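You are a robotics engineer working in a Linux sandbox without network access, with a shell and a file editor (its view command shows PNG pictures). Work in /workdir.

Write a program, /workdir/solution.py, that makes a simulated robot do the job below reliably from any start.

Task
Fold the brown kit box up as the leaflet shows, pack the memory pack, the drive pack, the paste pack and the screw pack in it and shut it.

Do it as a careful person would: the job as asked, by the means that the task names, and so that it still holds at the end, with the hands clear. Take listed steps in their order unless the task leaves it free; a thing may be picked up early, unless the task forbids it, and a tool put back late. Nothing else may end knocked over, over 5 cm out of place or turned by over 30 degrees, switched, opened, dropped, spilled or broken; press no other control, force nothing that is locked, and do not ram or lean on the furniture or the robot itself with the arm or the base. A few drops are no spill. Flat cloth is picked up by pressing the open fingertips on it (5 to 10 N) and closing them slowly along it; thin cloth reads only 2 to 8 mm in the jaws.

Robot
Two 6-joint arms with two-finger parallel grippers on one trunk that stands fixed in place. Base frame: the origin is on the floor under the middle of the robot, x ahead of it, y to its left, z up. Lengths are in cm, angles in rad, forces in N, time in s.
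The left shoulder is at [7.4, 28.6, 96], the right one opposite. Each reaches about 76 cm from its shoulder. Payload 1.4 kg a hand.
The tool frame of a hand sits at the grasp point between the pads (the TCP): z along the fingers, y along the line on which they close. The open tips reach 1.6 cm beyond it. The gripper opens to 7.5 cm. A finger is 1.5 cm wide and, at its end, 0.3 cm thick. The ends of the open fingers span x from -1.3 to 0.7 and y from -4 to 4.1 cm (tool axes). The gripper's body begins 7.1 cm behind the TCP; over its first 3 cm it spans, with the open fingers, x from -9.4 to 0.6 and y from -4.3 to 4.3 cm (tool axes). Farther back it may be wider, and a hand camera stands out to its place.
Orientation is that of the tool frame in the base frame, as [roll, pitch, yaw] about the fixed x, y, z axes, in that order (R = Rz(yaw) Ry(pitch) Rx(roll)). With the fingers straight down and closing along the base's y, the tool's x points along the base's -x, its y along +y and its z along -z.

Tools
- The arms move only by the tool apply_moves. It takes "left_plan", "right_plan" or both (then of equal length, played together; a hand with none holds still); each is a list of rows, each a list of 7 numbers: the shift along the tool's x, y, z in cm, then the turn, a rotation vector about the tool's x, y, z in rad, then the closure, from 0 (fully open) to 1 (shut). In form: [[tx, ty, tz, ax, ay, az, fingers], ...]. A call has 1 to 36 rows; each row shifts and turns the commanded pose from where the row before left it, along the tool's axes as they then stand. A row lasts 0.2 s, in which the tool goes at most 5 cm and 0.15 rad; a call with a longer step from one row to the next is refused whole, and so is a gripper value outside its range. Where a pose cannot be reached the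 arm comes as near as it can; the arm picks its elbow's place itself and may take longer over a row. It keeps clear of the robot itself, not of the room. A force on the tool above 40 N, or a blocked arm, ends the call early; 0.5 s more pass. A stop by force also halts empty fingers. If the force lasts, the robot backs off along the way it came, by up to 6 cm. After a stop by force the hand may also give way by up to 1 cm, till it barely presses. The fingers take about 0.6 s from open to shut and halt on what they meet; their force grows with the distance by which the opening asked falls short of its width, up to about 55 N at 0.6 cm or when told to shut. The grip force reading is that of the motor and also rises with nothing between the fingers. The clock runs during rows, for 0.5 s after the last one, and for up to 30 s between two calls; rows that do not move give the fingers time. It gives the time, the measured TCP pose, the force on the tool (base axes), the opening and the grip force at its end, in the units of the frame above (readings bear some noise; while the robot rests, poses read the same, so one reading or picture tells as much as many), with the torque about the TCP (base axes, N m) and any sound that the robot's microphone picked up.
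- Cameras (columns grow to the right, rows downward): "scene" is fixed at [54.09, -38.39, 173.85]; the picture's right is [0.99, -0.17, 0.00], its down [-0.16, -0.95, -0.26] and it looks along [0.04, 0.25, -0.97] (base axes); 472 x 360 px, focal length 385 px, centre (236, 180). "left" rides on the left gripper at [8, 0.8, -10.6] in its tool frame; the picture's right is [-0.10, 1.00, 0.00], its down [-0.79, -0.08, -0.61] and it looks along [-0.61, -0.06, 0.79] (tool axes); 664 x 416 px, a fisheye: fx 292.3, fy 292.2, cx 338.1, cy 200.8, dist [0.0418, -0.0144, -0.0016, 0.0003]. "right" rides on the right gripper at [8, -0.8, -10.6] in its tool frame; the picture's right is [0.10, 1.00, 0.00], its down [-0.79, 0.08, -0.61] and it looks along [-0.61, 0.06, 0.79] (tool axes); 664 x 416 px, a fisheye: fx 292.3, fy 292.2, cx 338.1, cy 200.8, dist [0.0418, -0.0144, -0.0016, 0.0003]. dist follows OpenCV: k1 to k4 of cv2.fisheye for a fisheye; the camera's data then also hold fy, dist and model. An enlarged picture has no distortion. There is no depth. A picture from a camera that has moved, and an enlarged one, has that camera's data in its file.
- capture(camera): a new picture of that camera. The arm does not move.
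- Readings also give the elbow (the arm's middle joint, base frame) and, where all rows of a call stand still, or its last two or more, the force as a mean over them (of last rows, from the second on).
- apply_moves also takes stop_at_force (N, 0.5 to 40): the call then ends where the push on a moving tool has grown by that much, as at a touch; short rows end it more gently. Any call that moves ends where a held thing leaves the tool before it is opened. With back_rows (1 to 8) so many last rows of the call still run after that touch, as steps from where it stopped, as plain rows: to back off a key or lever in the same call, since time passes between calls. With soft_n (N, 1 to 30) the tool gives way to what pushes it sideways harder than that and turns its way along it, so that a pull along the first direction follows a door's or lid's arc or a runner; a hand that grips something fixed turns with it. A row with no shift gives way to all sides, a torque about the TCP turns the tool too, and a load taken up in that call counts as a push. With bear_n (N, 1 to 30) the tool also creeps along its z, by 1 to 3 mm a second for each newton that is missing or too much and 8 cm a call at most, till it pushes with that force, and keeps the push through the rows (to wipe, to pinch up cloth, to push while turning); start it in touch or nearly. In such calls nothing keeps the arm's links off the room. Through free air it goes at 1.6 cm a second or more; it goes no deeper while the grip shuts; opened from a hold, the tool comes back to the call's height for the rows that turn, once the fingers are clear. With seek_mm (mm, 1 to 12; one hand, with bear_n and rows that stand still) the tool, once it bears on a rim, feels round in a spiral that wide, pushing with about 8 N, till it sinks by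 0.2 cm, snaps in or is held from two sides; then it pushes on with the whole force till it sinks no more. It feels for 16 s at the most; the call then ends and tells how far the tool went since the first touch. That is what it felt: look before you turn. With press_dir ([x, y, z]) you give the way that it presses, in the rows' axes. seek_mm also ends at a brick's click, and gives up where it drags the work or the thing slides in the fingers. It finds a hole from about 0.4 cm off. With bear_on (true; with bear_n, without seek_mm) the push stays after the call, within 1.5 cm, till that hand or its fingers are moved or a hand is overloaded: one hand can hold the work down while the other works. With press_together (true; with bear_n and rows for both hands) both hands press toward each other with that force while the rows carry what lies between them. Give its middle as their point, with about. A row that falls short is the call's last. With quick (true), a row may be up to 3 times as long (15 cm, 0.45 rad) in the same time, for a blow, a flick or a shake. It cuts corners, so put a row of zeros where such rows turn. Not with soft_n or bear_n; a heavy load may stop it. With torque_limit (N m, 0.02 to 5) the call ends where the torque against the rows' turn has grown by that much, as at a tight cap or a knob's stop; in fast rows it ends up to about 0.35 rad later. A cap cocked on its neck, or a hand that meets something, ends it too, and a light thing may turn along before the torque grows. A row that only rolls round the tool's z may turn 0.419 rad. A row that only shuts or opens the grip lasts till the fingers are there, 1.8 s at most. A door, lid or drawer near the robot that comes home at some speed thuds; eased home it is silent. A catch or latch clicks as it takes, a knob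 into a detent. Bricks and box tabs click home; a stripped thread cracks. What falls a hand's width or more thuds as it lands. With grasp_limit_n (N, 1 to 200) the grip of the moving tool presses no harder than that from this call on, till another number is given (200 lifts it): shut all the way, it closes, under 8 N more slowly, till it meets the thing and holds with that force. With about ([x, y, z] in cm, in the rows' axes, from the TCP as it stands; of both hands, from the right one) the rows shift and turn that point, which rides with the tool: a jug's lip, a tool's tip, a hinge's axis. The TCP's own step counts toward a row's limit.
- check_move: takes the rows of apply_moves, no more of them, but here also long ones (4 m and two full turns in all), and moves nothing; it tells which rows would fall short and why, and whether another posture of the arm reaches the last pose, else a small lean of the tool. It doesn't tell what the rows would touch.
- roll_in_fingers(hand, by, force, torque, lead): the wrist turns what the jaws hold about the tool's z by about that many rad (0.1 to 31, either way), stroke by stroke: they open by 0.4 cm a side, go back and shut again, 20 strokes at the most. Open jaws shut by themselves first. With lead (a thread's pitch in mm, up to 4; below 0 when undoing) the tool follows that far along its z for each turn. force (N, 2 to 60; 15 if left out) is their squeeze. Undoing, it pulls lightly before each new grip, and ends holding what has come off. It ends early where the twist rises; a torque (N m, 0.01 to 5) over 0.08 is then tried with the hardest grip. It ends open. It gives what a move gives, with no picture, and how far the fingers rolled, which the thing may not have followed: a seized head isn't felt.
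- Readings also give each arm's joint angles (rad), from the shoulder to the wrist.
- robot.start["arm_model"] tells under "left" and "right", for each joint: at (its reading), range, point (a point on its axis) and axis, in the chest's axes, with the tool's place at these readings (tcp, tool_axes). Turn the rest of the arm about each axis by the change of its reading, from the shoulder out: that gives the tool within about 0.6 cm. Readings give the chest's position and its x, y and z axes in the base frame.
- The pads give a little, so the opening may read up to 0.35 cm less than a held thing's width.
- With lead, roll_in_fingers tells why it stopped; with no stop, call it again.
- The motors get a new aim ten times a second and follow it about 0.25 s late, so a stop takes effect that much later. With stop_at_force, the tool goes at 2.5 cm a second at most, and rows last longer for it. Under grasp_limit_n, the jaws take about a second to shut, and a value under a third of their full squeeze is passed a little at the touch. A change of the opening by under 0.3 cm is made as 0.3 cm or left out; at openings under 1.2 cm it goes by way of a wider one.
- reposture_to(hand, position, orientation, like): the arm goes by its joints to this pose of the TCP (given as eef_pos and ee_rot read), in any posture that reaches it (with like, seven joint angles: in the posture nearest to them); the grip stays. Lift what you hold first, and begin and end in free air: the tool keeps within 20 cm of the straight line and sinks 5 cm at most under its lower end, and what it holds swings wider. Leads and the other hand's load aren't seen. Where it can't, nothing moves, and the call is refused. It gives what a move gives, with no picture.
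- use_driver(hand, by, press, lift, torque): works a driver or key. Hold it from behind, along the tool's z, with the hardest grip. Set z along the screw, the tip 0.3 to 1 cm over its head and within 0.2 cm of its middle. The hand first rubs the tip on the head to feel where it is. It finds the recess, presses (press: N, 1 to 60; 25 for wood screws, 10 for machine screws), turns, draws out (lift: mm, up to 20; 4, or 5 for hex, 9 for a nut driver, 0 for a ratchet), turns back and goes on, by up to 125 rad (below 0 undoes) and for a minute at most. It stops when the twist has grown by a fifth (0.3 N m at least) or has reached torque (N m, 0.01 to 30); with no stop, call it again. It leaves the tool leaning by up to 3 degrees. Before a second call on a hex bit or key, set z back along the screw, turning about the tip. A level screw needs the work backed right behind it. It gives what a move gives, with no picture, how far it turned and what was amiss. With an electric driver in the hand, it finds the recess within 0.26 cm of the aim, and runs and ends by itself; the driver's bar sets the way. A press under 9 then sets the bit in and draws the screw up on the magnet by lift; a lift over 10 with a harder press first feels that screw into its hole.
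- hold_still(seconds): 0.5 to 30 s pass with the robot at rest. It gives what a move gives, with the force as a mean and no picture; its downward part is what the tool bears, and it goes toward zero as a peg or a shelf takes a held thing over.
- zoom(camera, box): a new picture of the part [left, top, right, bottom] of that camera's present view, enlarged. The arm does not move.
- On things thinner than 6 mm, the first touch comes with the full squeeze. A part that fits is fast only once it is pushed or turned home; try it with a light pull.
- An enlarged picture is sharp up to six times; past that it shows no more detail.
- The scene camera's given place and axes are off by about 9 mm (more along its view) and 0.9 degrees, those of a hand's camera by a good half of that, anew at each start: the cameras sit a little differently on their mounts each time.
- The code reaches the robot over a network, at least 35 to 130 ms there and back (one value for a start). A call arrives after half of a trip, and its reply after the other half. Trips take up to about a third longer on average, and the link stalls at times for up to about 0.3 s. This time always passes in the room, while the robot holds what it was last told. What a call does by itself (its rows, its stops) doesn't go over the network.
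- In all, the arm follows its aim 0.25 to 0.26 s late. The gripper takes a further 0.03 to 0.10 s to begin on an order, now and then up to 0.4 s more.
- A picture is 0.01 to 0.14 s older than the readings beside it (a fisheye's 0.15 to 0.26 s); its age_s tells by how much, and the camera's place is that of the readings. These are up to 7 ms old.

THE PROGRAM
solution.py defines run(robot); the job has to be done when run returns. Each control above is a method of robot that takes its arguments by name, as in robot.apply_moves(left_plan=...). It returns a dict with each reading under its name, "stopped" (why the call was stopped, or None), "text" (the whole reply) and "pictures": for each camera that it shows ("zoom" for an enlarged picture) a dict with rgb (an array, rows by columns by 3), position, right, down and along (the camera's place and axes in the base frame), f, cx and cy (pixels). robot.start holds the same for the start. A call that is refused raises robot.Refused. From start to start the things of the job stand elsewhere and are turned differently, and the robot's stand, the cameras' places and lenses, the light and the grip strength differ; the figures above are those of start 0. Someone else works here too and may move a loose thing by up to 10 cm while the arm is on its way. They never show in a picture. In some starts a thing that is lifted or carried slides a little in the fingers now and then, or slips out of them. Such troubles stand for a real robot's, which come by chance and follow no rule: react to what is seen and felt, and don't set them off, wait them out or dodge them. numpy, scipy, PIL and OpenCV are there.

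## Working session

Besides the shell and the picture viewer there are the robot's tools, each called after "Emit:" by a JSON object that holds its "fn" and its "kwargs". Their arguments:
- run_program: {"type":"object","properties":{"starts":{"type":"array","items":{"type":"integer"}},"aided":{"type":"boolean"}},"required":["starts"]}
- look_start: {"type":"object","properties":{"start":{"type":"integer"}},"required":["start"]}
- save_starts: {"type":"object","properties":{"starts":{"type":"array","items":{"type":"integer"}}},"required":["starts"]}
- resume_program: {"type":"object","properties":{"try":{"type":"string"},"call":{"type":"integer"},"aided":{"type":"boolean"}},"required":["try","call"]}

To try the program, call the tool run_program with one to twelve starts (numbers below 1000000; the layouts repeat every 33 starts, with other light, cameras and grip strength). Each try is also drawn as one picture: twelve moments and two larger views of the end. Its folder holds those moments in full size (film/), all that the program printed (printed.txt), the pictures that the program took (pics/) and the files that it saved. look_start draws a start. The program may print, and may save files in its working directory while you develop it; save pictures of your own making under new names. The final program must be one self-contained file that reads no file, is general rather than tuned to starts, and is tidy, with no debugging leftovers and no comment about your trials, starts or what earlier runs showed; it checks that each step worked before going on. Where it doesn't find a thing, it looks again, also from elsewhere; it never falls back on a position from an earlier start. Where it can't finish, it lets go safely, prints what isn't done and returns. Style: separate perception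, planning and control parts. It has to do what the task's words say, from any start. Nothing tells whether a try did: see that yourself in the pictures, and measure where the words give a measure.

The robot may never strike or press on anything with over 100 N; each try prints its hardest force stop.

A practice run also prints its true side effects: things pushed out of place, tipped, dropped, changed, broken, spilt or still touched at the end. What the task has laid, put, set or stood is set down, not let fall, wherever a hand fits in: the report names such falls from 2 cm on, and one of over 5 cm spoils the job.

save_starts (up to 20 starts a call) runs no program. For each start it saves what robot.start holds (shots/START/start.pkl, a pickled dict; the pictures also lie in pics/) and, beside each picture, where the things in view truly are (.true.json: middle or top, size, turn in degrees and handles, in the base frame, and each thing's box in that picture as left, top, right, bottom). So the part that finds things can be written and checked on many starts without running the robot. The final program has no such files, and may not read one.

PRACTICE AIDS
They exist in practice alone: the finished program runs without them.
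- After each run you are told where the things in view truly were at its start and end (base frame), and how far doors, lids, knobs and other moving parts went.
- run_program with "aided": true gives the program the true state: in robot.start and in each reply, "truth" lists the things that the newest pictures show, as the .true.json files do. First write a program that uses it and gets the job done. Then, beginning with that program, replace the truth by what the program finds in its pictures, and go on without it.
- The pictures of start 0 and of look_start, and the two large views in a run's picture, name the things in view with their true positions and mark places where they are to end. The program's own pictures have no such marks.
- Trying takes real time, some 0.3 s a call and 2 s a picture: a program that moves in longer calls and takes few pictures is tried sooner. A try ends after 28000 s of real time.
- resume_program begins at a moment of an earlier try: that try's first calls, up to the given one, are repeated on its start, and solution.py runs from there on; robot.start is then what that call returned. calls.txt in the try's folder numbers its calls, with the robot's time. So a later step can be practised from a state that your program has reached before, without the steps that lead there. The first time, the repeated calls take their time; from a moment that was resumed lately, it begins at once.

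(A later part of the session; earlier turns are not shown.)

Emit:
{"fn": "run_program", "kwargs": {"starts": [105,69,70,71,74,75,77,78,80,81,83,91]}}

```text
start 105: the program ran to its end; ended at 2080 s after 1068 calls; force stops 0; side effects: none; picture: runs/081_start105/film.png
truly, at the start (base frame, cm): brown kit box middle [51.1, 23.6, 74.1], turned -104.0 degrees; memory pack middle [43.8, -7.6, 75.2], turned -19.0 degrees; brown kit box inside top [51.3, 23.5, 74.3], turned -104.0 degrees; drive pack middle [46.1, -1.0, 75.2], turned -19.0 degrees; paste pack middle [41.6, -14.2, 75.3], turned -19.0 degrees; screw pack middle [39.4, -20.6, 75.3], turned -19.0 degrees; goods tray middle [42.7, -10.9, 74.6], turned -19.0 degrees; brown kit box right front ear middle [39.8, 14.5, 74.1], turned to -0.0 degrees (shut 90.0, open 0.0); brown kit box inner wall middle [37.5, 27.0, 74.1], turned to -0.0 degrees (shut 90.0, open 0.0); brown kit box wall top middle [40.1, 26.3, 74.1], turned to -0.0 degrees (shut 90.0, open 0.0); brown kit box front wall middle [42.8, 25.6, 74.1], turned to -0.0 degrees (shut 90.0, open 0.0); brown kit box right side middle [48.3, 12.4, 74.1], turned to 0.0 degrees (shut 90.0, open 0.0); brown kit box right back ear middle [56.6, 10.3, 74.1], turned to 0.0 degrees (shut 90.0, open 0.0); brown kit box left front ear middle [45.4, 36.9, 74.1], turned to -0.0 degrees (shut 90.0, open 0.0); brown kit box back wall middle [59.4, 21.5, 74.1], turned to -0.0 degrees (shut 90.0, open 0.0); brown kit box left side middle [53.9, 34.8, 74.1], turned to 0.0 degrees (shut 90.0, open 0.0)
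truly, at the end (base frame, cm): brown kit box middle [38.3, 18.0, 74.1], turned -42.0 degrees; brown kit box inside top [38.4, 18.1, 74.3], turned -42.0 degrees; drive pack middle [40.0, 20.0, 76.8], turned -42.0 degrees; brown kit box left lid wing middle [32.4, 23.9, 77.3], turned to 102.2 degrees (shut 90.0, open 0.0); brown kit box left back ear middle [37.4, 26.6, 76.5], turned to 89.4 degrees (shut 90.0, open 0.0); brown kit box left side middle [31.5, 24.1, 76.6], turned to 90.4 degrees (shut 90.0, open 0.0); brown kit box lid middle [38.8, 18.5, 79.0], turned to 92.3 degrees (shut 90.0, open 0.0); brown kit box back wall middle [42.5, 22.6, 76.6], turned to 87.4 degrees (shut 90.0, open 0.0); brown kit box wall top middle [34.4, 13.6, 79.0], turned to 82.4 degrees (shut 90.0, open 0.0); brown kit box lid flap middle [34.9, 14.2, 77.0], turned to 87.3 degrees (shut 90.0, open 0.0); brown kit box inner wall middle [34.6, 13.9, 76.7], turned to 96.6 degrees (shut 90.0, open 0.0); brown kit box front wall middle [34.1, 13.4, 76.6], turned to 89.4 degrees (shut 90.0, open 0.0); brown kit box right back ear middle [47.0, 18.0, 76.5], turned to 89.4 degrees (shut 90.0, open 0.0); brown kit box right lid wing middle [45.0, 12.5, 77.2], turned to 93.4 degrees (shut 90.0, open 0.0); brown kit box right side middle [45.1, 11.9, 76.6], turned to 90.1 degrees (shut 90.0, open 0.0); goods tray middle [42.8, -10.9, 74.6], turned -19.0 degrees
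truly, parts that move: brown kit box right front ear turns from 90 (shut) to 0 (open) degrees: -0 at the start, -29.3 to 154.8 on the way, 89.6 at the end; brown kit box inner wall turns from 90 (shut) to 0 (open) degrees: -0 at the start, -0 to 108.7 on the way, 96.6 at the end; brown kit box wall top turns from 90 (shut) to 0 (open) degrees: -0 at the start, -0.1 to 97.2 on the way, 82.4 at the end; brown kit box front wall turns from 90 (shut) to 0 (open) degrees: -0 at the start, -0 to 90.7 on the way, 89.4 at the end; brown kit box right side turns from 90 (shut) to 0 (open) degrees: 0 at the start, 0 to 147.1 on the way, 90.1 at the end; brown kit box right back ear turns from 90 (shut) to 0 (open) degrees: 0 at the start, -29.3 to 155.2 on the way, 89.4 at the end; brown kit box left front ear turns from 90 (shut) to 0 (open) degrees: -0 at the start, -23.3 to 152.3 on the way, 89.6 at the end; brown kit box back wall turns from 90 (shut) to 0 (open) degrees: -0 at the start, -1.7 to 87.4 on the way, 87.4 at the end
The box is folded, packed and shut.

start 69: the program ran to its end; ended at 1993 s after 1073 calls; force stops 0; side effects: none; picture: runs/081_start69/film.png
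truly, at the start (base frame, cm): brown kit box middle [38.1, 20.5, 74.1], turned -20.0 degrees; memory pack middle [60.5, 6.6, 75.2], turned -42.0 degrees; brown kit box inside top [38.2, 20.6, 74.3], turned -20.0 degrees; drive pack middle [65.1, 11.9, 75.2], turned -42.0 degrees; paste pack middle [55.8, 1.4, 75.3], turned -42.0 degrees; screw pack middle [51.3, -3.6, 75.3], turned -42.0 degrees; brown kit box back wall middle [41.0, 28.5, 74.1], turned to -0.0 degrees (shut 90.0, open 0.0); brown kit box left back ear middle [30.1, 32.4, 74.1], turned to 0.0 degrees (shut 90.0, open 0.0); brown kit box lid middle [43.7, 36.1, 74.1], turned to -0.0 degrees (shut 90.0, open 0.0); brown kit box left side middle [27.2, 24.3, 74.1], turned to 0.0 degrees (shut 90.0, open 0.0); brown kit box left lid wing middle [34.0, 39.9, 74.1], turned to 0.0 degrees (shut 90.0, open 0.0); brown kit box right back ear middle [51.9, 24.6, 74.1], turned to 0.0 degrees (shut 90.0, open 0.0); brown kit box lid flap middle [46.3, 43.3, 74.1], turned to 0.0 degrees (shut 90.0, open 0.0); brown kit box front wall middle [35.3, 12.4, 74.1], turned to -0.0 degrees (shut 90.0, open 0.0); brown kit box left front ear middle [24.3, 16.1, 74.1], turned to -0.0 degrees (shut 90.0, open 0.0); brown kit box right lid wing middle [53.7, 32.9, 74.1], turned to 0.0 degrees (shut 90.0, open 0.0)
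truly, at the end (base frame, cm): brown kit box middle [35.3, 8.9, 74.1], turned -30.0 degrees; memory pack middle [37.1, 10.8, 75.1], turned -30.0 degrees; brown kit box inside top [35.4, 9.0, 74.3], turned -30.0 degrees; drive pack middle [37.0, 11.2, 76.8], turned -31.0 degrees; paste pack middle [34.0, 6.8, 75.2], turned -30.0 degrees; screw pack middle [34.7, 7.0, 77.0], turned -31.0 degrees; brown kit box left back ear middle [32.6, 17.2, 76.5], turned to 89.4 degrees (shut 90.0, open 0.0); brown kit box left lid wing middle [28.1, 13.5, 77.2], turned to 97.3 degrees (shut 90.0, open 0.0); brown kit box left side middle [27.3, 13.4, 76.6], turned to 90.4 degrees (shut 90.0, open 0.0); brown kit box back wall middle [38.4, 14.4, 76.6], turned to 87.4 degrees (shut 90.0, open 0.0); brown kit box lid middle [35.6, 9.5, 79.0], turned to 92.5 degrees (shut 90.0, open 0.0); brown kit box right back ear middle [43.8, 10.8, 76.5], turned to 89.4 degrees (shut 90.0, open 0.0); brown kit box wall top middle [32.4, 3.8, 79.0], turned to 82.2 degrees (shut 90.0, open 0.0); brown kit box lid flap middle [32.8, 4.5, 77.0], turned to 87.1 degrees (shut 90.0, open 0.0); brown kit box inner wall middle [32.6, 4.1, 76.7], turned to 96.9 degrees (shut 90.0, open 0.0); brown kit box front wall middle [32.2, 3.5, 76.6], turned to 89.4 degrees (shut 90.0, open 0.0)
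truly, parts that move: brown kit box back wall turns from 90 (shut) to 0 (open) degrees: -0 at the start, -1.7 to 87.4 on the way, 87.4 at the end; brown kit box left back ear turns from 90 (shut) to 0 (open) degrees: 0 at the start, -23 to 150.8 on the way, 89.4 at the end; brown kit box lid turns from 90 (shut) to 0 (open) degrees: -0 at the start, -0 to 92.5 on the way, 92.5 at the end; brown kit box left side turns from 90 (shut) to 0 (open) degrees: 0 at the start, -0.2 to 144.3 on the way, 90.4 at the end; brown kit box left lid wing turns from 90 (shut) to 0 (open) degrees: 0 at the start, 0 to 171.9 on the way, 97.3 at the end; brown kit box right back ear turns from 90 (shut) to 0 (open) degrees: 0 at the start, -33.5 to 147 on the way, 89.4 at the end; brown kit box lid flap turns from 90 (shut) to 0 (open) degrees: 0 at the start, 0 to 120.5 on the way, 87.1 at the end; brown kit box front wall turns from 90 (shut) to 0 (open) degrees: -0 at the start, -0 to 90.6 on the way, 89.4 at the end
The box is folded, packed and shut.

start 70: the program ran to its end; ended at 2208 s after 1200 calls; force stops 0; side effects: none; picture: runs/081_start70/film.png
truly, at the start (base frame, cm): brown kit box middle [27.9, 20.1, 74.1], turned -28.0 degrees; memory pack middle [52.6, 5.0, 75.2], turned -39.0 degrees; brown kit box inside top [28.0, 20.3, 74.3], turned -28.0 degrees; drive pack middle [57.0, 10.4, 75.2], turned -39.0 degrees; paste pack middle [48.1, -0.5, 75.3], turned -39.0 degrees; screw pack middle [43.9, -5.7, 75.3], turned -39.0 degrees; brown kit box back wall middle [32.0, 27.7, 74.1], turned to -0.0 degrees (shut 90.0, open 0.0); brown kit box right side middle [38.1, 14.6, 74.1], turned to 0.0 degrees (shut 90.0, open 0.0); brown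 kit box right back ear middle [42.1, 22.1, 74.1], turned to 0.0 degrees (shut 90.0, open 0.0); brown kit box lid middle [35.8, 34.8, 74.1], turned to -0.0 degrees (shut 90.0, open 0.0); brown kit box front wall middle [23.8, 12.6, 74.1], turned to -0.0 degrees (shut 90.0, open 0.0); brown kit box left side middle [17.7, 25.6, 74.1], turned to 0.0 degrees (shut 90.0, open 0.0); brown kit box left back ear middle [21.8, 33.1, 74.1], turned to 0.0 degrees (shut 90.0, open 0.0); brown kit box right lid wing middle [45.1, 30.0, 74.1], turned to 0.0 degrees (shut 90.0, open 0.0); brown kit box wall top middle [22.5, 10.2, 74.1], turned to -0.0 degrees (shut 90.0, open 0.0); brown kit box right front ear middle [33.9, 6.9, 74.1], turned to -0.0 degrees (shut 90.0, open 0.0)
truly, at the end (base frame, cm): brown kit box middle [36.5, 15.7, 74.1], turned -40.0 degrees; memory pack middle [39.3, 16.9, 75.1], turned -41.0 degrees; brown kit box inside top [36.7, 15.9, 74.3], turned -40.0 degrees; drive pack middle [38.3, 17.2, 76.8], turned -35.0 degrees; paste pack middle [35.0, 13.7, 75.2], turned 139.0 degrees; screw pack middle [35.2, 13.7, 77.0], turned 139.0 degrees; brown kit box left back ear middle [35.4, 24.4, 76.5], turned to 89.4 degrees (shut 90.0, open 0.0); brown kit box left lid wing middle [30.3, 21.6, 77.2], turned to 96.6 degrees (shut 90.0, open 0.0); brown kit box left side middle [29.6, 21.7, 76.6], turned to 90.1 degrees (shut 90.0, open 0.0); brown kit box back wall middle [40.6, 20.5, 76.6], turned to 87.4 degrees (shut 90.0, open 0.0); brown kit box lid middle [37.0, 16.3, 78.9], turned to 93.0 degrees (shut 90.0, open 0.0); brown kit box wall top middle [32.8, 11.3, 79.0], turned to 82.2 degrees (shut 90.0, open 0.0); brown kit box lid flap middle [33.3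, 11.9, 76.9], turned to 86.7 degrees (shut 90.0, open 0.0); brown kit box inner wall middle [33.0, 11.6, 76.7], turned to 96.9 degrees (shut 90.0, open 0.0); brown kit box front wall middle [32.5, 11.0, 76.6], turned to 89.4 degrees (shut 90.0, open 0.0); brown kit box right back ear middle [45.3, 16.0, 76.6], turned to 89.4 degrees (shut 90.0, open 0.0)
truly, parts that move: brown kit box back wall turns from 90 (shut) to 0 (open) degrees: -0 at the start, -2.4 to 87.4 on the way, 87.4 at the end; brown kit box right side turns from 90 (shut) to 0 (open) degrees: 0 at the start, 0 to 146.1 on the way, 89.3 at the end; brown kit box right back ear turns from 90 (shut) to 0 (open) degrees: 0 at the start, -27.7 to 148 on the way, 89.4 at the end; brown kit box lid turns from 90 (shut) to 0 (open) degrees: -0 at the start, -0 to 93 on the way, 93 at the end; brown kit box front wall turns from 90 (shut) to 0 (open) degrees: -0 at the start, -0.2 to 90.6 on the way, 89.4 at the end; brown kit box left side turns from 90 (shut) to 0 (open) degrees: 0 at the start, -0.3 to 143.5 on the way, 90.1 at the end; brown kit box left back ear turns from 90 (shut) to 0 (open) degrees: 0 at the start, -20.6 to 150 on the way, 89.4 at the end; brown kit box right lid wing turns from 90 (shut) to 0 (open) degrees: 0 at the start, 0 to 171.1 on the way, 93 at the end
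The box is folded, packed and shut.

start 71: the program ran to its end; ended at 1557 s after 814 calls; force stops 0; side effects: kit box on the floor; picture: runs/081_start71/film.png
truly, at the start (base frame, cm): brown kit box middle [37.1, 15.5, 74.1], turned -64.0 degrees; memory pack middle [61.2, 0.1, 75.2], turned 3.0 degrees; brown kit box inside top [37.3, 15.6, 74.3], turned -64.0 degrees; drive pack middle [60.8, 7.1, 75.2], turned 3.0 degrees; paste pack middle [61.6, -6.9, 75.3], turned 3.0 degrees; screw pack middle [62.0, -13.5, 75.3], turned 3.0 degrees; brown kit box front wall middle [29.4, 11.8, 74.1], turned to -0.0 degrees (shut 90.0, open 0.0); brown kit box wall top middle [26.9, 10.6, 74.1], turned to -0.0 degrees (shut 90.0, open 0.0); brown kit box left front ear middle [24.2, 22.1, 74.1], turned to -0.0 degrees (shut 90.0, open 0.0); brown kit box inner wall middle [24.5, 9.5, 74.1], turned to -0.0 degrees (shut 90.0, open 0.0); brown kit box left side middle [32.1, 25.9, 74.1], turned to 0.0 degrees (shut 90.0, open 0.0); brown kit box back wall middle [44.8, 19.2, 74.1], turned to -0.0 degrees (shut 90.0, open 0.0); brown kit box right front ear middle [34.2, 1.3, 74.1], turned to -0.0 degrees (shut 90.0, open 0.0); brown kit box left back ear middle [39.8, 29.6, 74.1], turned to 0.0 degrees (shut 90.0, open 0.0); brown kit box right side middle [42.1, 5.1, 74.1], turned to 0.0 degrees (shut 90.0, open 0.0); brown kit box right back ear middle [49.8, 8.8, 74.1], turned to 0.0 degrees (shut 90.0, open 0.0)
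truly, at the end (base frame, cm): brown kit box middle [70.1, -24.7, 4.4], turned 27.0 degrees; memory pack middle [36.8, 8.4, 74.8], turned -35.0 degrees; brown kit box inside top [69.9, -24.6, 4.5], turned 27.0 degrees; drive pack middle [31.9, 38.7, 74.8], turned 20.0 degrees; paste pack middle [61.7, -6.9, 75.3], turned 3.0 degrees; screw pack middle [62.1, -13.6, 75.3], turned 3.0 degrees
truly, parts that move: brown kit box front wall turns from 90 (shut) to 0 (open) degrees: -0 at the start, -0 to 91.1 on the way, 89.5 at the end; brown kit box wall top turns from 90 (shut) to 0 (open) degrees: -0 at the start, -0 to 90 on the way, 80.5 at the end; brown kit box left front ear turns from 90 (shut) to 0 (open) degrees: -0 at the start, -24.3 to 154.8 on the way, 89.6 at the end; brown kit box inner wall turns from 90 (shut) to 0 (open) degrees: -0 at the start, -0 to 109.8 on the way, 98.5 at the end; brown kit box left side turns from 90 (shut) to 0 (open) degrees: 0 at the start, 0 to 144.9 on the way, 89.2 at the end; brown kit box back wall turns from 90 (shut) to 0 (open) degrees: -0 at the start, -1.9 to 64.7 on the way, 29.2 at the end; brown kit box right front ear turns from 90 (shut) to 0 (open) degrees: -0 at the start, -69.3 to 157.9 on the way, 89.6 at the end; brown kit box left back ear turns from 90 (shut) to 0 (open) degrees: 0 at the start, -24.2 to 155.2 on the way, 90.1 at the end
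Stopped: the box was lost from sight. Not done: pack it, shut it, put the tray back.

start 74: the program ran to its end; ended at 1790 s after 1011 calls; force stops 0; side effects: none; picture: runs/081_start74/film.png
truly, at the start (base frame, cm): brown kit box middle [42.8, 14.8, 74.1], turned -30.0 degrees; memory pack middle [61.1, -18.9, 75.2], turned 156.0 degrees; brown kit box inside top [42.8, 15.0, 74.3], turned -30.0 degrees; drive pack middle [58.2, -25.3, 75.2], turned 156.0 degrees; paste pack middle [64.0, -12.6, 75.3], turned 156.0 degrees; screw pack middle [66.7, -6.5, 75.3], turned 156.0 degrees; brown kit box left side middle [32.7, 20.6, 74.1], turned to 0.0 degrees (shut 90.0, open 0.0); brown kit box left front ear middle [28.4, 13.0, 74.1], turned to -0.0 degrees (shut 90.0, open 0.0); brown kit box front wall middle [38.5, 7.4, 74.1], turned to -0.0 degrees (shut 90.0, open 0.0); brown kit box left back ear middle [37.0, 27.9, 74.1], turned to 0.0 degrees (shut 90.0, open 0.0); brown kit box wall top middle [37.1, 5.0, 74.1], turned to -0.0 degrees (shut 90.0, open 0.0); brown kit box back wall middle [47.0, 22.3, 74.1], turned to -0.0 degrees (shut 90.0, open 0.0); brown kit box inner wall middle [35.8, 2.7, 74.1], turned to -0.0 degrees (shut 90.0, open 0.0); brown kit box right side middle [52.8, 9.1, 74.1], turned to 0.0 degrees (shut 90.0, open 0.0); brown kit box left lid wing middle [42.1, 34.7, 74.1], turned to 0.0 degrees (shut 90.0, open 0.0); brown kit box right front ear middle [48.4, 1.5, 74.1], turned to -0.0 degrees (shut 90.0, open 0.0)
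truly, at the end (base frame, cm): brown kit box middle [37.8, 1.8, 74.1], turned -40.0 degrees; memory pack middle [40.4, 2.7, 75.1], turned 138.0 degrees; brown kit box inside top [37.9, 2.0, 74.3], turned -40.0 degrees; drive pack middle [40.1, 3.2, 76.8], turned 139.0 degrees; paste pack middle [37.0, -0.4, 75.2], turned 139.0 degrees; screw pack middle [36.3, 1.1, 77.0], turned -42.0 degrees; brown kit box left lid wing middle [31.6, 7.7, 77.2], turned to 97.0 degrees (shut 90.0, open 0.0); brown kit box left side middle [30.9, 7.8, 76.6], turned to 90.1 degrees (shut 90.0, open 0.0); brown kit box back wall middle [41.9, 6.6, 76.6], turned to 87.4 degrees (shut 90.0, open 0.0); brown kit box wall top middle [34.0, -2.6, 79.0], turned to 81.4 degrees (shut 90.0, open 0.0); brown kit box lid middle [38.3, 2.4, 78.9], turned to 93.0 degrees (shut 90.0, open 0.0); brown kit box front wall middle [33.8, -2.9, 76.6], turned to 89.5 degrees (shut 90.0, open 0.0); brown kit box inner wall middle [34.3, -2.3, 76.7], turned to 97.6 degrees (shut 90.0, open 0.0); brown kit box lid flap middle [34.6, -2.0, 76.9], turned to 86.6 degrees (shut 90.0, open 0.0); brown kit box right side middle [44.8, -4.1, 76.6], turned to 90.2 degrees (shut 90.0, open 0.0); brown kit box right lid wing middle [44.7, -3.4, 77.1], turned to 92.4 degrees (shut 90.0, open 0.0)
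truly, parts that move: brown kit box left side turns from 90 (shut) to 0 (open) degrees: 0 at the start, 0 to 145.6 on the way, 90.1 at the end; brown kit box left front ear turns from 90 (shut) to 0 (open) degrees: -0 at the start, -26.4 to 152.5 on the way, 89.6 at the end; brown kit box front wall turns from 90 (shut) to 0 (open) degrees: -0 at the start, -0 to 90.6 on the way, 89.5 at the end; brown kit box left back ear turns from 90 (shut) to 0 (open) degrees: 0 at the start, -26.3 to 156.4 on the way, 89.4 at the end; brown kit box wall top turns from 90 (shut) to 0 (open) degrees: -0 at the start, -0 to 97.4 on the way, 81.4 at the end; brown kit box back wall turns from 90 (shut) to 0 (open) degrees: -0 at the start, -1.7 to 87.4 on the way, 87.4 at the end; brown kit box inner wall turns from 90 (shut) to 0 (open) degrees: -0 at the start, -0 to 108.7 on the way, 97.6 at the end; brown kit box right side turns from 90 (shut) to 0 (open) degrees: 0 at the start, 0 to 148.1 on the way, 90.2 at the end
The box is folded, packed and shut.

start 75: the program ran to its end; ended at 1665 s after 937 calls; force stops 0; side effects: none; picture: runs/081_start75/film.png
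truly, at the start (base frame, cm): brown kit box middle [45.8, 12.2, 74.1], turned -29.0 degrees; memory pack middle [63.8, -6.5, 75.2], turned -46.0 degrees; brown kit box inside top [45.9, 12.3, 74.3], turned -29.0 degrees; drive pack middle [68.8, -1.6, 75.2], turned -46.0 degrees; paste pack middle [58.7, -11.3, 75.3], turned -46.0 degrees; screw pack middle [53.8, -15.9, 75.3], turned -46.0 degrees; brown kit box left side middle [35.8, 17.8, 74.1], turned to 0.0 degrees (shut 90.0, open 0.0); brown kit box left front ear middle [31.5, 10.2, 74.1], turned to -0.0 degrees (shut 90.0, open 0.0); brown kit box left back ear middle [39.9, 25.2, 74.1], turned to 0.0 degrees (shut 90.0, open 0.0); brown kit box front wall middle [41.7, 4.7, 74.1], turned to -0.0 degrees (shut 90.0, open 0.0); brown kit box back wall middle [50.0, 19.7, 74.1], turned to -0.0 degrees (shut 90.0, open 0.0); brown kit box wall top middle [40.3, 2.3, 74.1], turned to -0.0 degrees (shut 90.0, open 0.0); brown kit box inner wall middle [39.0, -0.1, 74.1], turned to -0.0 degrees (shut 90.0, open 0.0); brown kit box left lid wing middle [45.0, 32.0, 74.1], turned to 0.0 degrees (shut 90.0, open 0.0); brown kit box lid middle [54.0, 26.7, 74.1], turned to -0.0 degrees (shut 90.0, open 0.0); brown kit box right side middle [55.9, 6.5, 74.1], turned to 0.0 degrees (shut 90.0, open 0.0)
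truly, at the end (base frame, cm): brown kit box middle [38.5, 2.8, 74.1], turned -38.0 degrees; memory pack middle [40.3, 4.6, 75.1], turned -40.0 degrees; brown kit box inside top [38.6, 2.9, 74.3], turned -38.0 degrees; drive pack middle [40.5, 4.7, 76.8], turned -39.0 degrees; paste pack middle [36.6, 1.2, 75.2], turned 142.0 degrees; screw pack middle [37.6, 0.7, 77.0], turned -37.0 degrees; brown kit box left lid wing middle [32.2, 8.4, 76.9], turned to 98.0 degrees (shut 90.0, open 0.0); brown kit box left side middle [31.3, 8.4, 76.6], turned to 90.4 degrees (shut 90.0, open 0.0); brown kit box back wall middle [42.4, 7.7, 76.6], turned to 87.6 degrees (shut 90.0, open 0.0); brown kit box lid middle [38.9, 3.3, 78.7], turned to 95.3 degrees (shut 90.0, open 0.0); brown kit box wall top middle [34.8, -1.8, 79.0], turned to 84.4 degrees (shut 90.0, open 0.0); brown kit box front wall middle [34.6, -2.1, 76.6], turned to 89.4 degrees (shut 90.0, open 0.0); brown kit box inner wall middle [35.1, -1.5, 76.7], turned to 94.7 degrees (shut 90.0, open 0.0); brown kit box lid flap middle [35.4, -1.2, 76.4], turned to 84.3 degrees (shut 90.0, open 0.0); brown kit box right side middle [45.6, -2.9, 76.6], turned to 90.5 degrees (shut 90.0, open 0.0); brown kit box right back ear middle [47.2, 3.4, 76.5], turned to 89.5 degrees (shut 90.0, open 0.0)
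truly, parts that move: brown kit box left side turns from 90 (shut) to 0 (open) degrees: 0 at the start, 0 to 145.2 on the way, 90.4 at the end; brown kit box left front ear turns from 90 (shut) to 0 (open) degrees: -0 at the start, -25.3 to 156 on the way, 89.6 at the end; brown kit box left back ear turns from 90 (shut) to 0 (open) degrees: 0 at the start, -25.2 to 161 on the way, 89.5 at the end; brown kit box front wall turns from 90 (shut) to 0 (open) degrees: -0 at the start, -0 to 90.7 on the way, 89.4 at the end; brown kit box back wall turns from 90 (shut) to 0 (open) degrees: -0 at the start, -1.8 to 87.6 on the way, 87.6 at the end; brown kit box wall top turns from 90 (shut) to 0 (open) degrees: -0 at the start, -0 to 97.6 on the way, 84.4 at the end; brown kit box inner wall turns from 90 (shut) to 0 (open) degrees: -0 at the start, -0 to 103.5 on the way, 94.7 at the end; brown kit box left lid wing turns from 90 (shut) to 0 (open) degrees: 0 at the start, 0 to 172 on the way, 98 at the end
The box is folded, packed and shut.

start 77: the program ran to its end; ended at 1723 s after 969 calls; force stops 0; side effects: none; picture: runs/081_start77/film.png
truly, at the start (base frame, cm): brown kit box middle [42.0, 8.2, 74.1], turned -54.0 degrees; memory pack middle [56.4, -10.5, 75.2], turned 110.0 degrees; brown kit box inside top [42.2, 8.3, 74.3], turned -54.0 degrees; drive pack middle [49.8, -12.9, 75.2], turned 110.0 degrees; paste pack middle [63.0, -8.2, 75.3], turned 110.0 degrees; screw pack middle [69.3, -5.9, 75.3], turned 110.0 degrees; brown kit box right front ear middle [41.8, -6.3, 74.1], turned to -0.0 degrees (shut 90.0, open 0.0); brown kit box left front ear middle [28.2, 12.4, 74.1], turned to -0.0 degrees (shut 90.0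, open 0.0); brown kit box left side middle [35.2, 17.6, 74.1], turned to 0.0 degrees (shut 90.0, open 0.0); brown kit box front wall middle [35.1, 3.2, 74.1], turned to -0.0 degrees (shut 90.0, open 0.0); brown kit box inner wall middle [30.7, 0.0, 74.1], turned to -0.0 degrees (shut 90.0, open 0.0); brown kit box wall top middle [32.9, 1.6, 74.1], turned to -0.0 degrees (shut 90.0, open 0.0); brown kit box left back ear middle [42.1, 22.6, 74.1], turned to 0.0 degrees (shut 90.0, open 0.0); brown kit box right side middle [48.9, -1.1, 74.1], turned to 0.0 degrees (shut 90.0, open 0.0); brown kit box back wall middle [49.0, 13.3, 74.1], turned to -0.0 degrees (shut 90.0, open 0.0); goods tray middle [59.7, -9.3, 74.6], turned 110.0 degrees
truly, at the end (base frame, cm): brown kit box middle [38.5, 5.4, 74.1], turned -39.0 degrees; memory pack middle [40.0, 7.6, 75.1], turned 138.0 degrees; brown kit box inside top [38.6, 5.6, 74.3], turned -39.0 degrees; drive pack middle [40.5, 7.4, 76.8], turned 137.0 degrees; paste pack middle [37.3, 3.6, 75.2], turned 140.0 degrees; screw pack middle [37.4, 4.1, 77.0], turned 140.0 degrees; brown kit box left back ear middle [37.2, 14.0, 76.5], turned to 89.4 degrees (shut 90.0, open 0.0); brown kit box left lid wing middle [32.1, 11.1, 77.2], turned to 95.4 degrees (shut 90.0, open 0.0); brown kit box left side middle [31.4, 11.2, 76.6], turned to 90.6 degrees (shut 90.0, open 0.0); brown kit box back wall middle [42.4, 10.3, 76.6], turned to 87.4 degrees (shut 90.0, open 0.0); brown kit box lid middle [38.9, 6.0, 78.9], turned to 92.7 degrees (shut 90.0, open 0.0); brown kit box right back ear middle [47.2, 5.9, 76.5], turned to 89.4 degrees (shut 90.0, open 0.0); brown kit box wall top middle [34.8, 0.9, 79.0], turned to 81.5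 degrees (shut 90.0, open 0.0); brown kit box lid flap middle [35.3, 1.5, 77.0], turned to 86.9 degrees (shut 90.0, open 0.0); brown kit box inner wall middle [35.0, 1.2, 76.7], turned to 97.6 degrees (shut 90.0, open 0.0); brown kit box front wall middle [34.6, 0.6, 76.6], turned to 89.5 degrees (shut 90.0, open 0.0)
truly, parts that move: brown kit box right front ear turns from 90 (shut) to 0 (open) degrees: -0 at the start, -30.2 to 150.9 on the way, 89.6 at the end; brown kit box left front ear turns from 90 (shut) to 0 (open) degrees: -0 at the start, -23.4 to 158.5 on the way, 89.6 at the end; brown kit box left side turns from 90 (shut) to 0 (open) degrees: 0 at the start, -0.2 to 144.5 on the way, 90.6 at the end; brown kit box front wall turns from 90 (shut) to 0 (open) degrees: -0 at the start, -0 to 90.7 on the way, 89.5 at the end; brown kit box inner wall turns from 90 (shut) to 0 (open) degrees: -0 at the start, -0 to 107.5 on the way, 97.6 at the end; brown kit box wall top turns from 90 (shut) to 0 (open) degrees: -0 at the start, -0 to 97.7 on the way, 81.5 at the end; brown kit box left back ear turns from 90 (shut) to 0 (open) degrees: 0 at the start, -23.3 to 151.5 on the way, 89.4 at the end; brown kit box right side turns from 90 (shut) to 0 (open) degrees: 0 at the start, 0 to 147.3 on the way, 90.3 at the end
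The box is folded, packed and shut.

start 78: the program ran to its end; ended at 1928 s after 1052 calls; force stops 1, the hardest at 40 N; side effects: none; picture: runs/081_start78/film.png
truly, at the start (base frame, cm): brown kit box middle [25.5, 20.1, 74.1], turned -35.0 degrees; memory pack middle [57.1, -7.9, 75.2], turned -179.0 degrees; brown kit box inside top [25.6, 20.2, 74.3], turned -35.0 degrees; drive pack middle [57.3, -14.9, 75.2], turned -179.0 degrees; paste pack middle [57.0, -0.9, 75.3], turned -179.0 degrees; screw pack middle [56.9, 5.8, 75.3], turned -179.0 degrees; brown kit box back wall middle [30.5, 27.1, 74.1], turned to -0.0 degrees (shut 90.0, open 0.0); brown kit box right back ear middle [39.9, 20.4, 74.1], turned to 0.0 degrees (shut 90.0, open 0.0); brown kit box right side middle [35.0, 13.4, 74.1], turned to 0.0 degrees (shut 90.0, open 0.0); brown kit box lid middle [35.1, 33.7, 74.1], turned to -0.0 degrees (shut 90.0, open 0.0); brown kit box right lid wing middle [43.8, 27.9, 74.1], turned to 0.0 degrees (shut 90.0, open 0.0); brown kit box front wall middle [20.6, 13.0, 74.1], turned to -0.0 degrees (shut 90.0, open 0.0); brown kit box left back ear middle [20.9, 33.7, 74.1], turned to 0.0 degrees (shut 90.0, open 0.0); brown kit box right front ear middle [30.0, 6.3, 74.1], turned to -0.0 degrees (shut 90.0, open 0.0); brown kit box left side middle [16.1, 26.7, 74.1], turned to 0.0 degrees (shut 90.0, open 0.0); brown kit box wall top middle [19.1, 10.8, 74.1], turned to -0.0 degrees (shut 90.0, open 0.0)
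truly, at the end (base frame, cm): brown kit box middle [38.0, 14.1, 74.1], turned -40.0 degrees; memory pack middle [40.8, 15.3, 75.1], turned 139.0 degrees; brown kit box inside top [38.1, 14.3, 74.3], turned -40.0 degrees; drive pack middle [40.7, 15.5, 76.8], turned 138.0 degrees; paste pack middle [36.6, 12.2, 75.2], turned -41.0 degrees; screw pack middle [36.4, 13.1, 77.0], turned 138.0 degrees; brown kit box left back ear middle [36.9, 22.8, 76.6], turned to 89.5 degrees (shut 90.0, open 0.0); brown kit box left lid wing middle [32.0, 19.9, 77.2], turned to 102.2 degrees (shut 90.0, open 0.0); brown kit box left side middle [31.0, 20.1, 76.6], turned to 89.2 degrees (shut 90.0, open 0.0); brown kit box back wall middle [42.1, 18.9, 76.6], turned to 87.4 degrees (shut 90.0, open 0.0); brown kit box lid middle [38.5, 14.7, 78.9], turned to 92.8 degrees (shut 90.0, open 0.0); brown kit box wall top middle [34.2, 9.7, 79.0], turned to 83.5 degrees (shut 90.0, open 0.0); brown kit box lid flap middle [34.8, 10.3, 76.9], turned to 86.8 degrees (shut 90.0, open 0.0); brown kit box inner wall middle [34.5, 10.0, 76.7], turned to 95.6 degrees (shut 90.0, open 0.0); brown kit box front wall middle [34.0, 9.4, 76.6], turned to 89.4 degrees (shut 90.0, open 0.0); brown kit box right back ear middle [46.7, 14.4, 76.6], turned to 89.4 degrees (shut 90.0, open 0.0)
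truly, parts that move: brown kit box back wall turns from 90 (shut) to 0 (open) degrees: -0 at the start, -1.7 to 87.4 on the way, 87.4 at the end; brown kit box right back ear turns from 90 (shut) to 0 (open) degrees: 0 at the start, -29.3 to 144.9 on the way, 89.4 at the end; brown kit box right side turns from 90 (shut) to 0 (open) degrees: 0 at the start, 0 to 147.1 on the way, 89.9 at the end; brown kit box lid turns from 90 (shut) to 0 (open) degrees: -0 at the start, -0 to 92.8 on the way, 92.8 at the end; brown kit box right lid wing turns from 90 (shut) to 0 (open) degrees: 0 at the start, 0 to 171.9 on the way, 97.5 at the end; brown kit box front wall turns from 90 (shut) to 0 (open) degrees: -0 at the start, -0 to 90.6 on the way, 89.4 at the end; brown kit box left back ear turns from 90 (shut) to 0 (open) degrees: 0 at the start, -24.5 to 157 on the way, 89.5 at the end; brown kit box right front ear turns from 90 (shut) to 0 (open) degrees: -0 at the start, -29.4 to 153 on the way, 89.6 at the end
The box is folded, packed and shut.

start 80: the program ran to its end; ended at 1753 s after 970 calls; force stops 0; side effects: none; picture: runs/081_start80/film.png
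truly, at the start (base frame, cm): brown kit box middle [42.6, 14.1, 74.1], turned -29.0 degrees; memory pack middle [64.6, -5.9, 75.2], turned -50.0 degrees; brown kit box inside top [42.7, 14.3, 74.3], turned -29.0 degrees; drive pack middle [70.0, -1.4, 75.2], turned -50.0 degrees; paste pack middle [59.3, -10.3, 75.3], turned -50.0 degrees; screw pack middle [54.1, -14.6, 75.3], turned -50.0 degrees; brown kit box left front ear middle [28.2, 12.2, 74.1], turned to -0.0 degrees (shut 90.0, open 0.0); brown kit box front wall middle [38.4, 6.7, 74.1], turned to -0.0 degrees (shut 90.0, open 0.0); brown kit box wall top middle [37.1, 4.3, 74.1], turned to -0.0 degrees (shut 90.0, open 0.0); brown kit box left side middle [32.5, 19.8, 74.1], turned to 0.0 degrees (shut 90.0, open 0.0); brown kit box inner wall middle [35.7, 1.9, 74.1], turned to -0.0 degrees (shut 90.0, open 0.0); brown kit box left back ear middle [36.7, 27.2, 74.1], turned to 0.0 degrees (shut 90.0, open 0.0); brown kit box back wall middle [46.8, 21.6, 74.1], turned to -0.0 degrees (shut 90.0, open 0.0); brown kit box right front ear middle [48.4, 0.9, 74.1], turned to -0.0 degrees (shut 90.0, open 0.0); brown kit box right side middle [52.7, 8.5, 74.1], turned to 0.0 degrees (shut 90.0, open 0.0); brown kit box left lid wing middle [41.8, 34.0, 74.1], turned to 0.0 degrees (shut 90.0, open 0.0)
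truly, at the end (base frame, cm): brown kit box middle [37.9, 2.8, 74.1], turned -37.0 degrees; memory pack middle [39.5, 4.4, 75.1], turned -36.0 degrees; brown kit box inside top [38.0, 2.9, 74.3], turned -37.0 degrees; drive pack middle [40.3, 4.7, 76.8], turned -35.0 degrees; paste pack middle [36.6, 0.6, 75.2], turned 143.0 degrees; screw pack middle [36.7, 1.1, 77.0], turned 143.0 degrees; brown kit box left back ear middle [36.3, 11.3, 76.5], turned to 89.4 degrees (shut 90.0, open 0.0); brown kit box left lid wing middle [31.5, 8.1, 77.2], turned to 101.3 degrees (shut 90.0, open 0.0); brown kit box left side middle [30.6, 8.3, 76.6], turned to 90.2 degrees (shut 90.0, open 0.0); brown kit box back wall middle [41.7, 7.8, 76.6], turned to 87.4 degrees (shut 90.0, open 0.0); brown kit box lid middle [38.3, 3.3, 78.9], turned to 92.7 degrees (shut 90.0, open 0.0); brown kit box wall top middle [34.4, -1.9, 79.0], turned to 82.1 degrees (shut 90.0, open 0.0); brown kit box front wall middle [34.2, -2.2, 76.6], turned to 89.4 degrees (shut 90.0, open 0.0); brown kit box inner wall middle [34.6, -1.6, 76.7], turned to 96.9 degrees (shut 90.0, open 0.0); brown kit box lid flap middle [34.9, -1.2, 77.0], turned to 86.9 degrees (shut 90.0, open 0.0); brown kit box right back ear middle [46.6, 3.6, 76.5], turned to 89.4 degrees (shut 90.0, open 0.0)
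truly, parts that move: brown kit box left front ear turns from 90 (shut) to 0 (open) degrees: -0 at the start, -30.2 to 152.4 on the way, 89.6 at the end; brown kit box front wall turns from 90 (shut) to 0 (open) degrees: -0 at the start, -0.1 to 90.6 on the way, 89.4 at the end; brown kit box wall top turns from 90 (shut) to 0 (open) degrees: -0 at the start, -0 to 97.5 on the way, 82.1 at the end; brown kit box left side turns from 90 (shut) to 0 (open) degrees: 0 at the start, 0 to 147.2 on the way, 90.2 at the end; brown kit box inner wall turns from 90 (shut) to 0 (open) degrees: -0 at the start, -0 to 108.8 on the way, 96.9 at the end; brown kit box left back ear turns from 90 (shut) to 0 (open) degrees: 0 at the start, -30.1 to 157 on the way, 89.4 at the end; brown kit box back wall turns from 90 (shut) to 0 (open) degrees: -0 at the start, -1.6 to 87.4 on the way, 87.4 at the end; brown kit box right front ear turns from 90 (shut) to 0 (open) degrees: -0 at the start, -47.4 to 149.1 on the way, 89.6 at the end
The box is folded, packed and shut.

start 81: the program ran to its end; ended at 1822 s after 990 calls; force stops 0; side effects: none; picture: runs/081_start81/film.png
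truly, at the start (base frame, cm): brown kit box middle [34.2, 17.4, 74.1], turned -62.0 degrees; memory pack middle [61.0, -10.5, 75.2], turned 175.0 degrees; brown kit box inside top [34.4, 17.4, 74.3], turned -62.0 degrees; drive pack middle [60.5, -17.4, 75.2], turned 175.0 degrees; paste pack middle [61.6, -3.5, 75.3], turned 175.0 degrees; screw pack middle [62.2, 3.2, 75.3], turned 175.0 degrees; brown kit box left side middle [28.8, 27.6, 74.1], turned to 0.0 degrees (shut 90.0, open 0.0); brown kit box back wall middle [41.8, 21.4, 74.1], turned to -0.0 degrees (shut 90.0, open 0.0); brown kit box front wall middle [26.7, 13.3, 74.1], turned to -0.0 degrees (shut 90.0, open 0.0); brown kit box left back ear middle [36.4, 31.6, 74.1], turned to 0.0 degrees (shut 90.0, open 0.0); brown kit box left front ear middle [21.1, 23.5, 74.1], turned to -0.0 degrees (shut 90.0, open 0.0); brown kit box wall top middle [24.3, 12.1, 74.1], turned to -0.0 degrees (shut 90.0, open 0.0); brown kit box inner wall middle [21.9, 10.8, 74.1], turned to -0.0 degrees (shut 90.0, open 0.0); brown kit box right side middle [39.7, 7.1, 74.1], turned to 0.0 degrees (shut 90.0, open 0.0); brown kit box lid middle [48.9, 25.2, 74.1], turned to -0.0 degrees (shut 90.0, open 0.0); brown kit box right back ear middle [47.2, 11.2, 74.1], turned to 0.0 degrees (shut 90.0, open 0.0)
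truly, at the end (base frame, cm): brown kit box middle [38.7, 6.6, 74.1], turned -40.0 degrees; memory pack middle [41.5, 7.0, 75.1], turned 142.0 degrees; brown kit box inside top [38.8, 6.8, 74.3], turned -40.0 degrees; drive pack middle [41.4, 7.5, 76.8], turned 138.0 degrees; paste pack middle [38.0, 4.0, 75.2], turned 140.0 degrees; screw pack middle [37.3, 5.0, 77.0], turned 140.0 degrees; brown kit box left back ear middle [37.5, 15.2, 76.5], turned to 89.5 degrees (shut 90.0, open 0.0); brown kit box left lid wing middle [32.5, 12.4, 77.1], turned to 98.1 degrees (shut 90.0, open 0.0); brown kit box left side middle [31.7, 12.5, 76.6], turned to 90.7 degrees (shut 90.0, open 0.0); brown kit box back wall middle [42.7, 11.4, 76.6], turned to 87.5 degrees (shut 90.0, open 0.0); brown kit box lid middle [39.1, 7.2, 78.8], turned to 93.5 degrees (shut 90.0, open 0.0); brown kit box wall top middle [34.9, 2.1, 79.0], turned to 82.8 degrees (shut 90.0, open 0.0); brown kit box lid flap middle [35.5, 2.8, 76.8], turned to 86.1 degrees (shut 90.0, open 0.0); brown kit box right back ear middle [47.4, 7.0, 76.6], turned to 89.4 degrees (shut 90.0, open 0.0); brown kit box inner wall middle [35.2, 2.4, 76.7], turned to 96.3 degrees (shut 90.0, open 0.0); brown kit box front wall middle [34.7, 1.9, 76.6], turned to 89.4 degrees (shut 90.0, open 0.0)
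truly, parts that move: brown kit box left side turns from 90 (shut) to 0 (open) degrees: 0 at the start, 0 to 145.6 on the way, 90.7 at the end; brown kit box back wall turns from 90 (shut) to 0 (open) degrees: -0 at the start, -1.4 to 87.5 on the way, 87.5 at the end; brown kit box front wall turns from 90 (shut) to 0 (open) degrees: -0 at the start, -0 to 90.6 on the way, 89.4 at the end; brown kit box left back ear turns from 90 (shut) to 0 (open) degrees: 0 at the start, -26.4 to 154.8 on the way, 89.5 at the end; brown kit box left front ear turns from 90 (shut) to 0 (open) degrees: -0 at the start, -26.4 to 154.7 on the way, 89.6 at the end; brown kit box wall top turns from 90 (shut) to 0 (open) degrees: -0 at the start, -0.1 to 97.6 on the way, 82.8 at the end; brown kit box inner wall turns from 90 (shut) to 0 (open) degrees: -0 at the start, -0 to 102.5 on the way, 96.3 at the end; brown kit box right side turns from 90 (shut) to 0 (open) degrees: 0 at the start, 0 to 151.5 on the way, 89.8 at the end
The box is folded, packed and shut.

start 83: the program ran to its end; ended at 1776 s after 949 calls; force stops 0; side effects: none; picture: runs/081_start83/film.png
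truly, at the start (base frame, cm): brown kit box middle [48.3, 18.5, 74.1], turned -75.0 degrees; memory pack middle [48.9, -14.9, 75.2], turned -125.0 degrees; brown kit box inside top [48.5, 18.5, 74.3], turned -75.0 degrees; drive pack middle [54.6, -18.9, 75.2], turned -125.0 degrees; paste pack middle [43.1, -10.9, 75.3], turned -125.0 degrees; screw pack middle [37.7, -7.1, 75.3], turned -125.0 degrees; brown kit box inner wall middle [34.8, 14.9, 74.1], turned to -0.0 degrees (shut 90.0, open 0.0); brown kit box wall top middle [37.4, 15.6, 74.1], turned to -0.0 degrees (shut 90.0, open 0.0); brown kit box front wall middle [40.0, 16.3, 74.1], turned to -0.0 degrees (shut 90.0, open 0.0); brown kit box right front ear middle [42.8, 5.1, 74.1], turned to -0.0 degrees (shut 90.0, open 0.0); brown kit box left front ear middle [36.9, 27.4, 74.1], turned to -0.0 degrees (shut 90.0, open 0.0); brown kit box right side middle [51.2, 7.3, 74.1], turned to 0.0 degrees (shut 90.0, open 0.0); yellow cloth middle [59.3, -48.7, 75.8], its own corners [[47.8, -50.2, 74.2], [58.0, -48.2, 74.1], [64.5, -40.9, 74.6], [55.5, -53.9, 74.2]], 22% lying open; brown kit box left side middle [45.4, 29.7, 74.1], turned to 0.0 degrees (shut 90.0, open 0.0); brown kit box back wall middle [56.6, 20.6, 74.1], turned to -0.0 degrees (shut 90.0, open 0.0); brown kit box right back ear middle [59.5, 9.5, 74.1], turned to 0.0 degrees (shut 90.0, open 0.0)
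truly, at the end (base frame, cm): brown kit box middle [41.7, 9.5, 74.1], turned -41.0 degrees; brown kit box inside top [41.8, 9.7, 74.3], turned -41.0 degrees; brown kit box left side middle [34.8, 15.5, 76.6], turned to 90.1 degrees (shut 90.0, open 0.0); brown kit box left lid wing middle [35.7, 15.4, 77.0], turned to 102.6 degrees (shut 90.0, open 0.0); brown kit box back wall middle [45.8, 14.2, 76.6], turned to 87.6 degrees (shut 90.0, open 0.0); brown kit box lid middle [42.1, 10.1, 78.7], turned to 94.4 degrees (shut 90.0, open 0.0); goods tray middle [46.8, -14.3, 74.6], turned -125.0 degrees; yellow cloth middle [59.3, -48.7, 75.8], its own corners [[47.8, -50.2, 74.2], [58.0, -48.2, 74.1], [64.5, -40.9, 74.6], [55.5, -53.9, 74.2]], 22% lying open; brown kit box wall top middle [37.8, 5.1, 79.0], turned to 81.3 degrees (shut 90.0, open 0.0); brown kit box lid flap middle [38.4, 5.7, 76.6], turned to 85.3 degrees (shut 90.0, open 0.0); brown kit box inner wall middle [38.1, 5.4, 76.7], turned to 97.8 degrees (shut 90.0, open 0.0); brown kit box front wall middle [37.6, 4.9, 76.6], turned to 89.5 degrees (shut 90.0, open 0.0); brown kit box right lid wing middle [48.4, 4.3, 77.0], turned to 95.6 degrees (shut 90.0, open 0.0); brown kit box right side middle [48.6, 3.5, 76.6], turned to 89.9 degrees (shut 90.0, open 0.0)
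truly, parts that move: brown kit box inner wall turns from 90 (shut) to 0 (open) degrees: -0 at the start, -0 to 109.5 on the way, 97.8 at the end; brown kit box wall top turns from 90 (shut) to 0 (open) degrees: -0 at the start, -0.1 to 97.6 on the way, 81.3 at the end; brown kit box front wall turns from 90 (shut) to 0 (open) degrees: -0 at the start, -0 to 90.6 on the way, 89.5 at the end; brown kit box right front ear turns from 90 (shut) to 0 (open) degrees: -0 at the start, -39 to 152.8 on the way, 89.6 at the end; brown kit box left front ear turns from 90 (shut) to 0 (open) degrees: -0 at the start, -24.3 to 154.7 on the way, 89.6 at the end; brown kit box right side turns from 90 (shut) to 0 (open) degrees: 0 at the start, 0 to 149.4 on the way, 89.9 at the end; brown kit box left side turns from 90 (shut) to 0 (open) degrees: 0 at the start, 0 to 144.8 on the way, 90.1 at the end; brown kit box back wall turns from 90 (shut) to 0 (open) degrees: -0 at the start, -1.8 to 87.6 on the way, 87.6 at the end
The box is folded, packed and shut.

start 91: the program ran to its end; ended at 1813 s after 957 calls; force stops 0; side effects: none; picture: runs/081_start91/film.png
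truly, at the start (base frame, cm): brown kit box middle [44.1, 6.3, 74.1], turned -32.0 degrees; memory pack middle [69.1, -14.9, 75.2], turned -120.0 degrees; brown kit box inside top [44.2, 6.4, 74.3], turned -32.0 degrees; drive pack middle [75.2, -18.4, 75.2], turned -120.0 degrees; paste pack middle [63.0, -11.4, 75.3], turned -120.0 degrees; screw pack middle [57.2, -8.1, 75.3], turned -120.0 degrees; brown kit box left side middle [34.2, 12.3, 74.1], turned to 0.0 degrees (shut 90.0, open 0.0); brown kit box left front ear middle [29.6, 4.9, 74.1], turned to -0.0 degrees (shut 90.0, open 0.0); brown kit box left back ear middle [38.7, 19.6, 74.1], turned to 0.0 degrees (shut 90.0, open 0.0); brown kit box front wall middle [39.6, -1.0, 74.1], turned to -0.0 degrees (shut 90.0, open 0.0); brown kit box wall top middle [38.1, -3.4, 74.1], turned to -0.0 degrees (shut 90.0, open 0.0); brown kit box back wall middle [48.6, 13.6, 74.1], turned to -0.0 degrees (shut 90.0, open 0.0); brown kit box left lid wing middle [44.0, 26.2, 74.1], turned to 0.0 degrees (shut 90.0, open 0.0); brown kit box inner wall middle [36.7, -5.7, 74.1], turned to -0.0 degrees (shut 90.0, open 0.0); brown kit box lid middle [52.8, 20.4, 74.1], turned to -0.0 degrees (shut 90.0, open 0.0); brown kit box right side middle [53.9, 0.2, 74.1], turned to 0.0 degrees (shut 90.0, open 0.0)
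truly, at the end (base frame, cm): brown kit box middle [37.7, 2.9, 74.1], turned -40.0 degrees; memory pack middle [39.0, 4.4, 75.1], turned -39.0 degrees; brown kit box inside top [37.9, 3.0, 74.3], turned -40.0 degrees; drive pack middle [38.9, 5.1, 76.8], turned -39.0 degrees; paste pack middle [36.6, 0.5, 75.2], turned 140.0 degrees; screw pack middle [36.3, 1.2, 77.0], turned -39.0 degrees; brown kit box left back ear middle [36.5, 11.5, 76.5], turned to 89.4 degrees (shut 90.0, open 0.0); brown kit box left lid wing middle [31.4, 8.7, 77.1], turned to 94.5 degrees (shut 90.0, open 0.0); brown kit box left side middle [30.7, 8.7, 76.6], turned to 90.6 degrees (shut 90.0, open 0.0); brown kit box back wall middle [41.7, 7.7, 76.6], turned to 87.4 degrees (shut 90.0, open 0.0); brown kit box lid middle [38.2, 3.5, 78.9], turned to 93.0 degrees (shut 90.0, open 0.0); brown kit box wall top middle [34.0, -1.6, 79.0], turned to 83.1 degrees (shut 90.0, open 0.0); brown kit box front wall middle [33.8, -1.9, 76.6], turned to 89.4 degrees (shut 90.0, open 0.0); brown kit box inner wall middle [34.3, -1.3, 76.7], turned to 96.0 degrees (shut 90.0, open 0.0); brown kit box lid flap middle [34.5, -1.0, 76.9], turned to 86.6 degrees (shut 90.0, open 0.0); brown kit box right back ear middle [46.4, 3.3, 76.5], turned to 89.4 degrees (shut 90.0, open 0.0)
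truly, parts that move: brown kit box left side turns from 90 (shut) to 0 (open) degrees: 0 at the start, 0 to 144.2 on the way, 90.6 at the end; brown kit box left front ear turns from 90 (shut) to 0 (open) degrees: -0 at the start, -22.6 to 154.9 on the way, 89.6 at the end; brown kit box left back ear turns from 90 (shut) to 0 (open) degrees: 0 at the start, -22.6 to 150.8 on the way, 89.4 at the end; brown kit box front wall turns from 90 (shut) to 0 (open) degrees: -0 at the start, -0 to 90.7 on the way, 89.4 at the end; brown kit box wall top turns from 90 (shut) to 0 (open) degrees: -0 at the start, -0 to 97.4 on the way, 83.1 at the end; brown kit box back wall turns from 90 (shut) to 0 (open) degrees: -0 at the start, -1.9 to 87.4 on the way, 87.4 at the end; brown kit box left lid wing turns from 90 (shut) to 0 (open) degrees: 0 at the start, 0 to 168 on the way, 94.5 at the end; brown kit box inner wall turns from 90 (shut) to 0 (open) degrees: -0 at the start, -0 to 103.1 on the way, 96 at the end
The box is folded, packed and shut.
```

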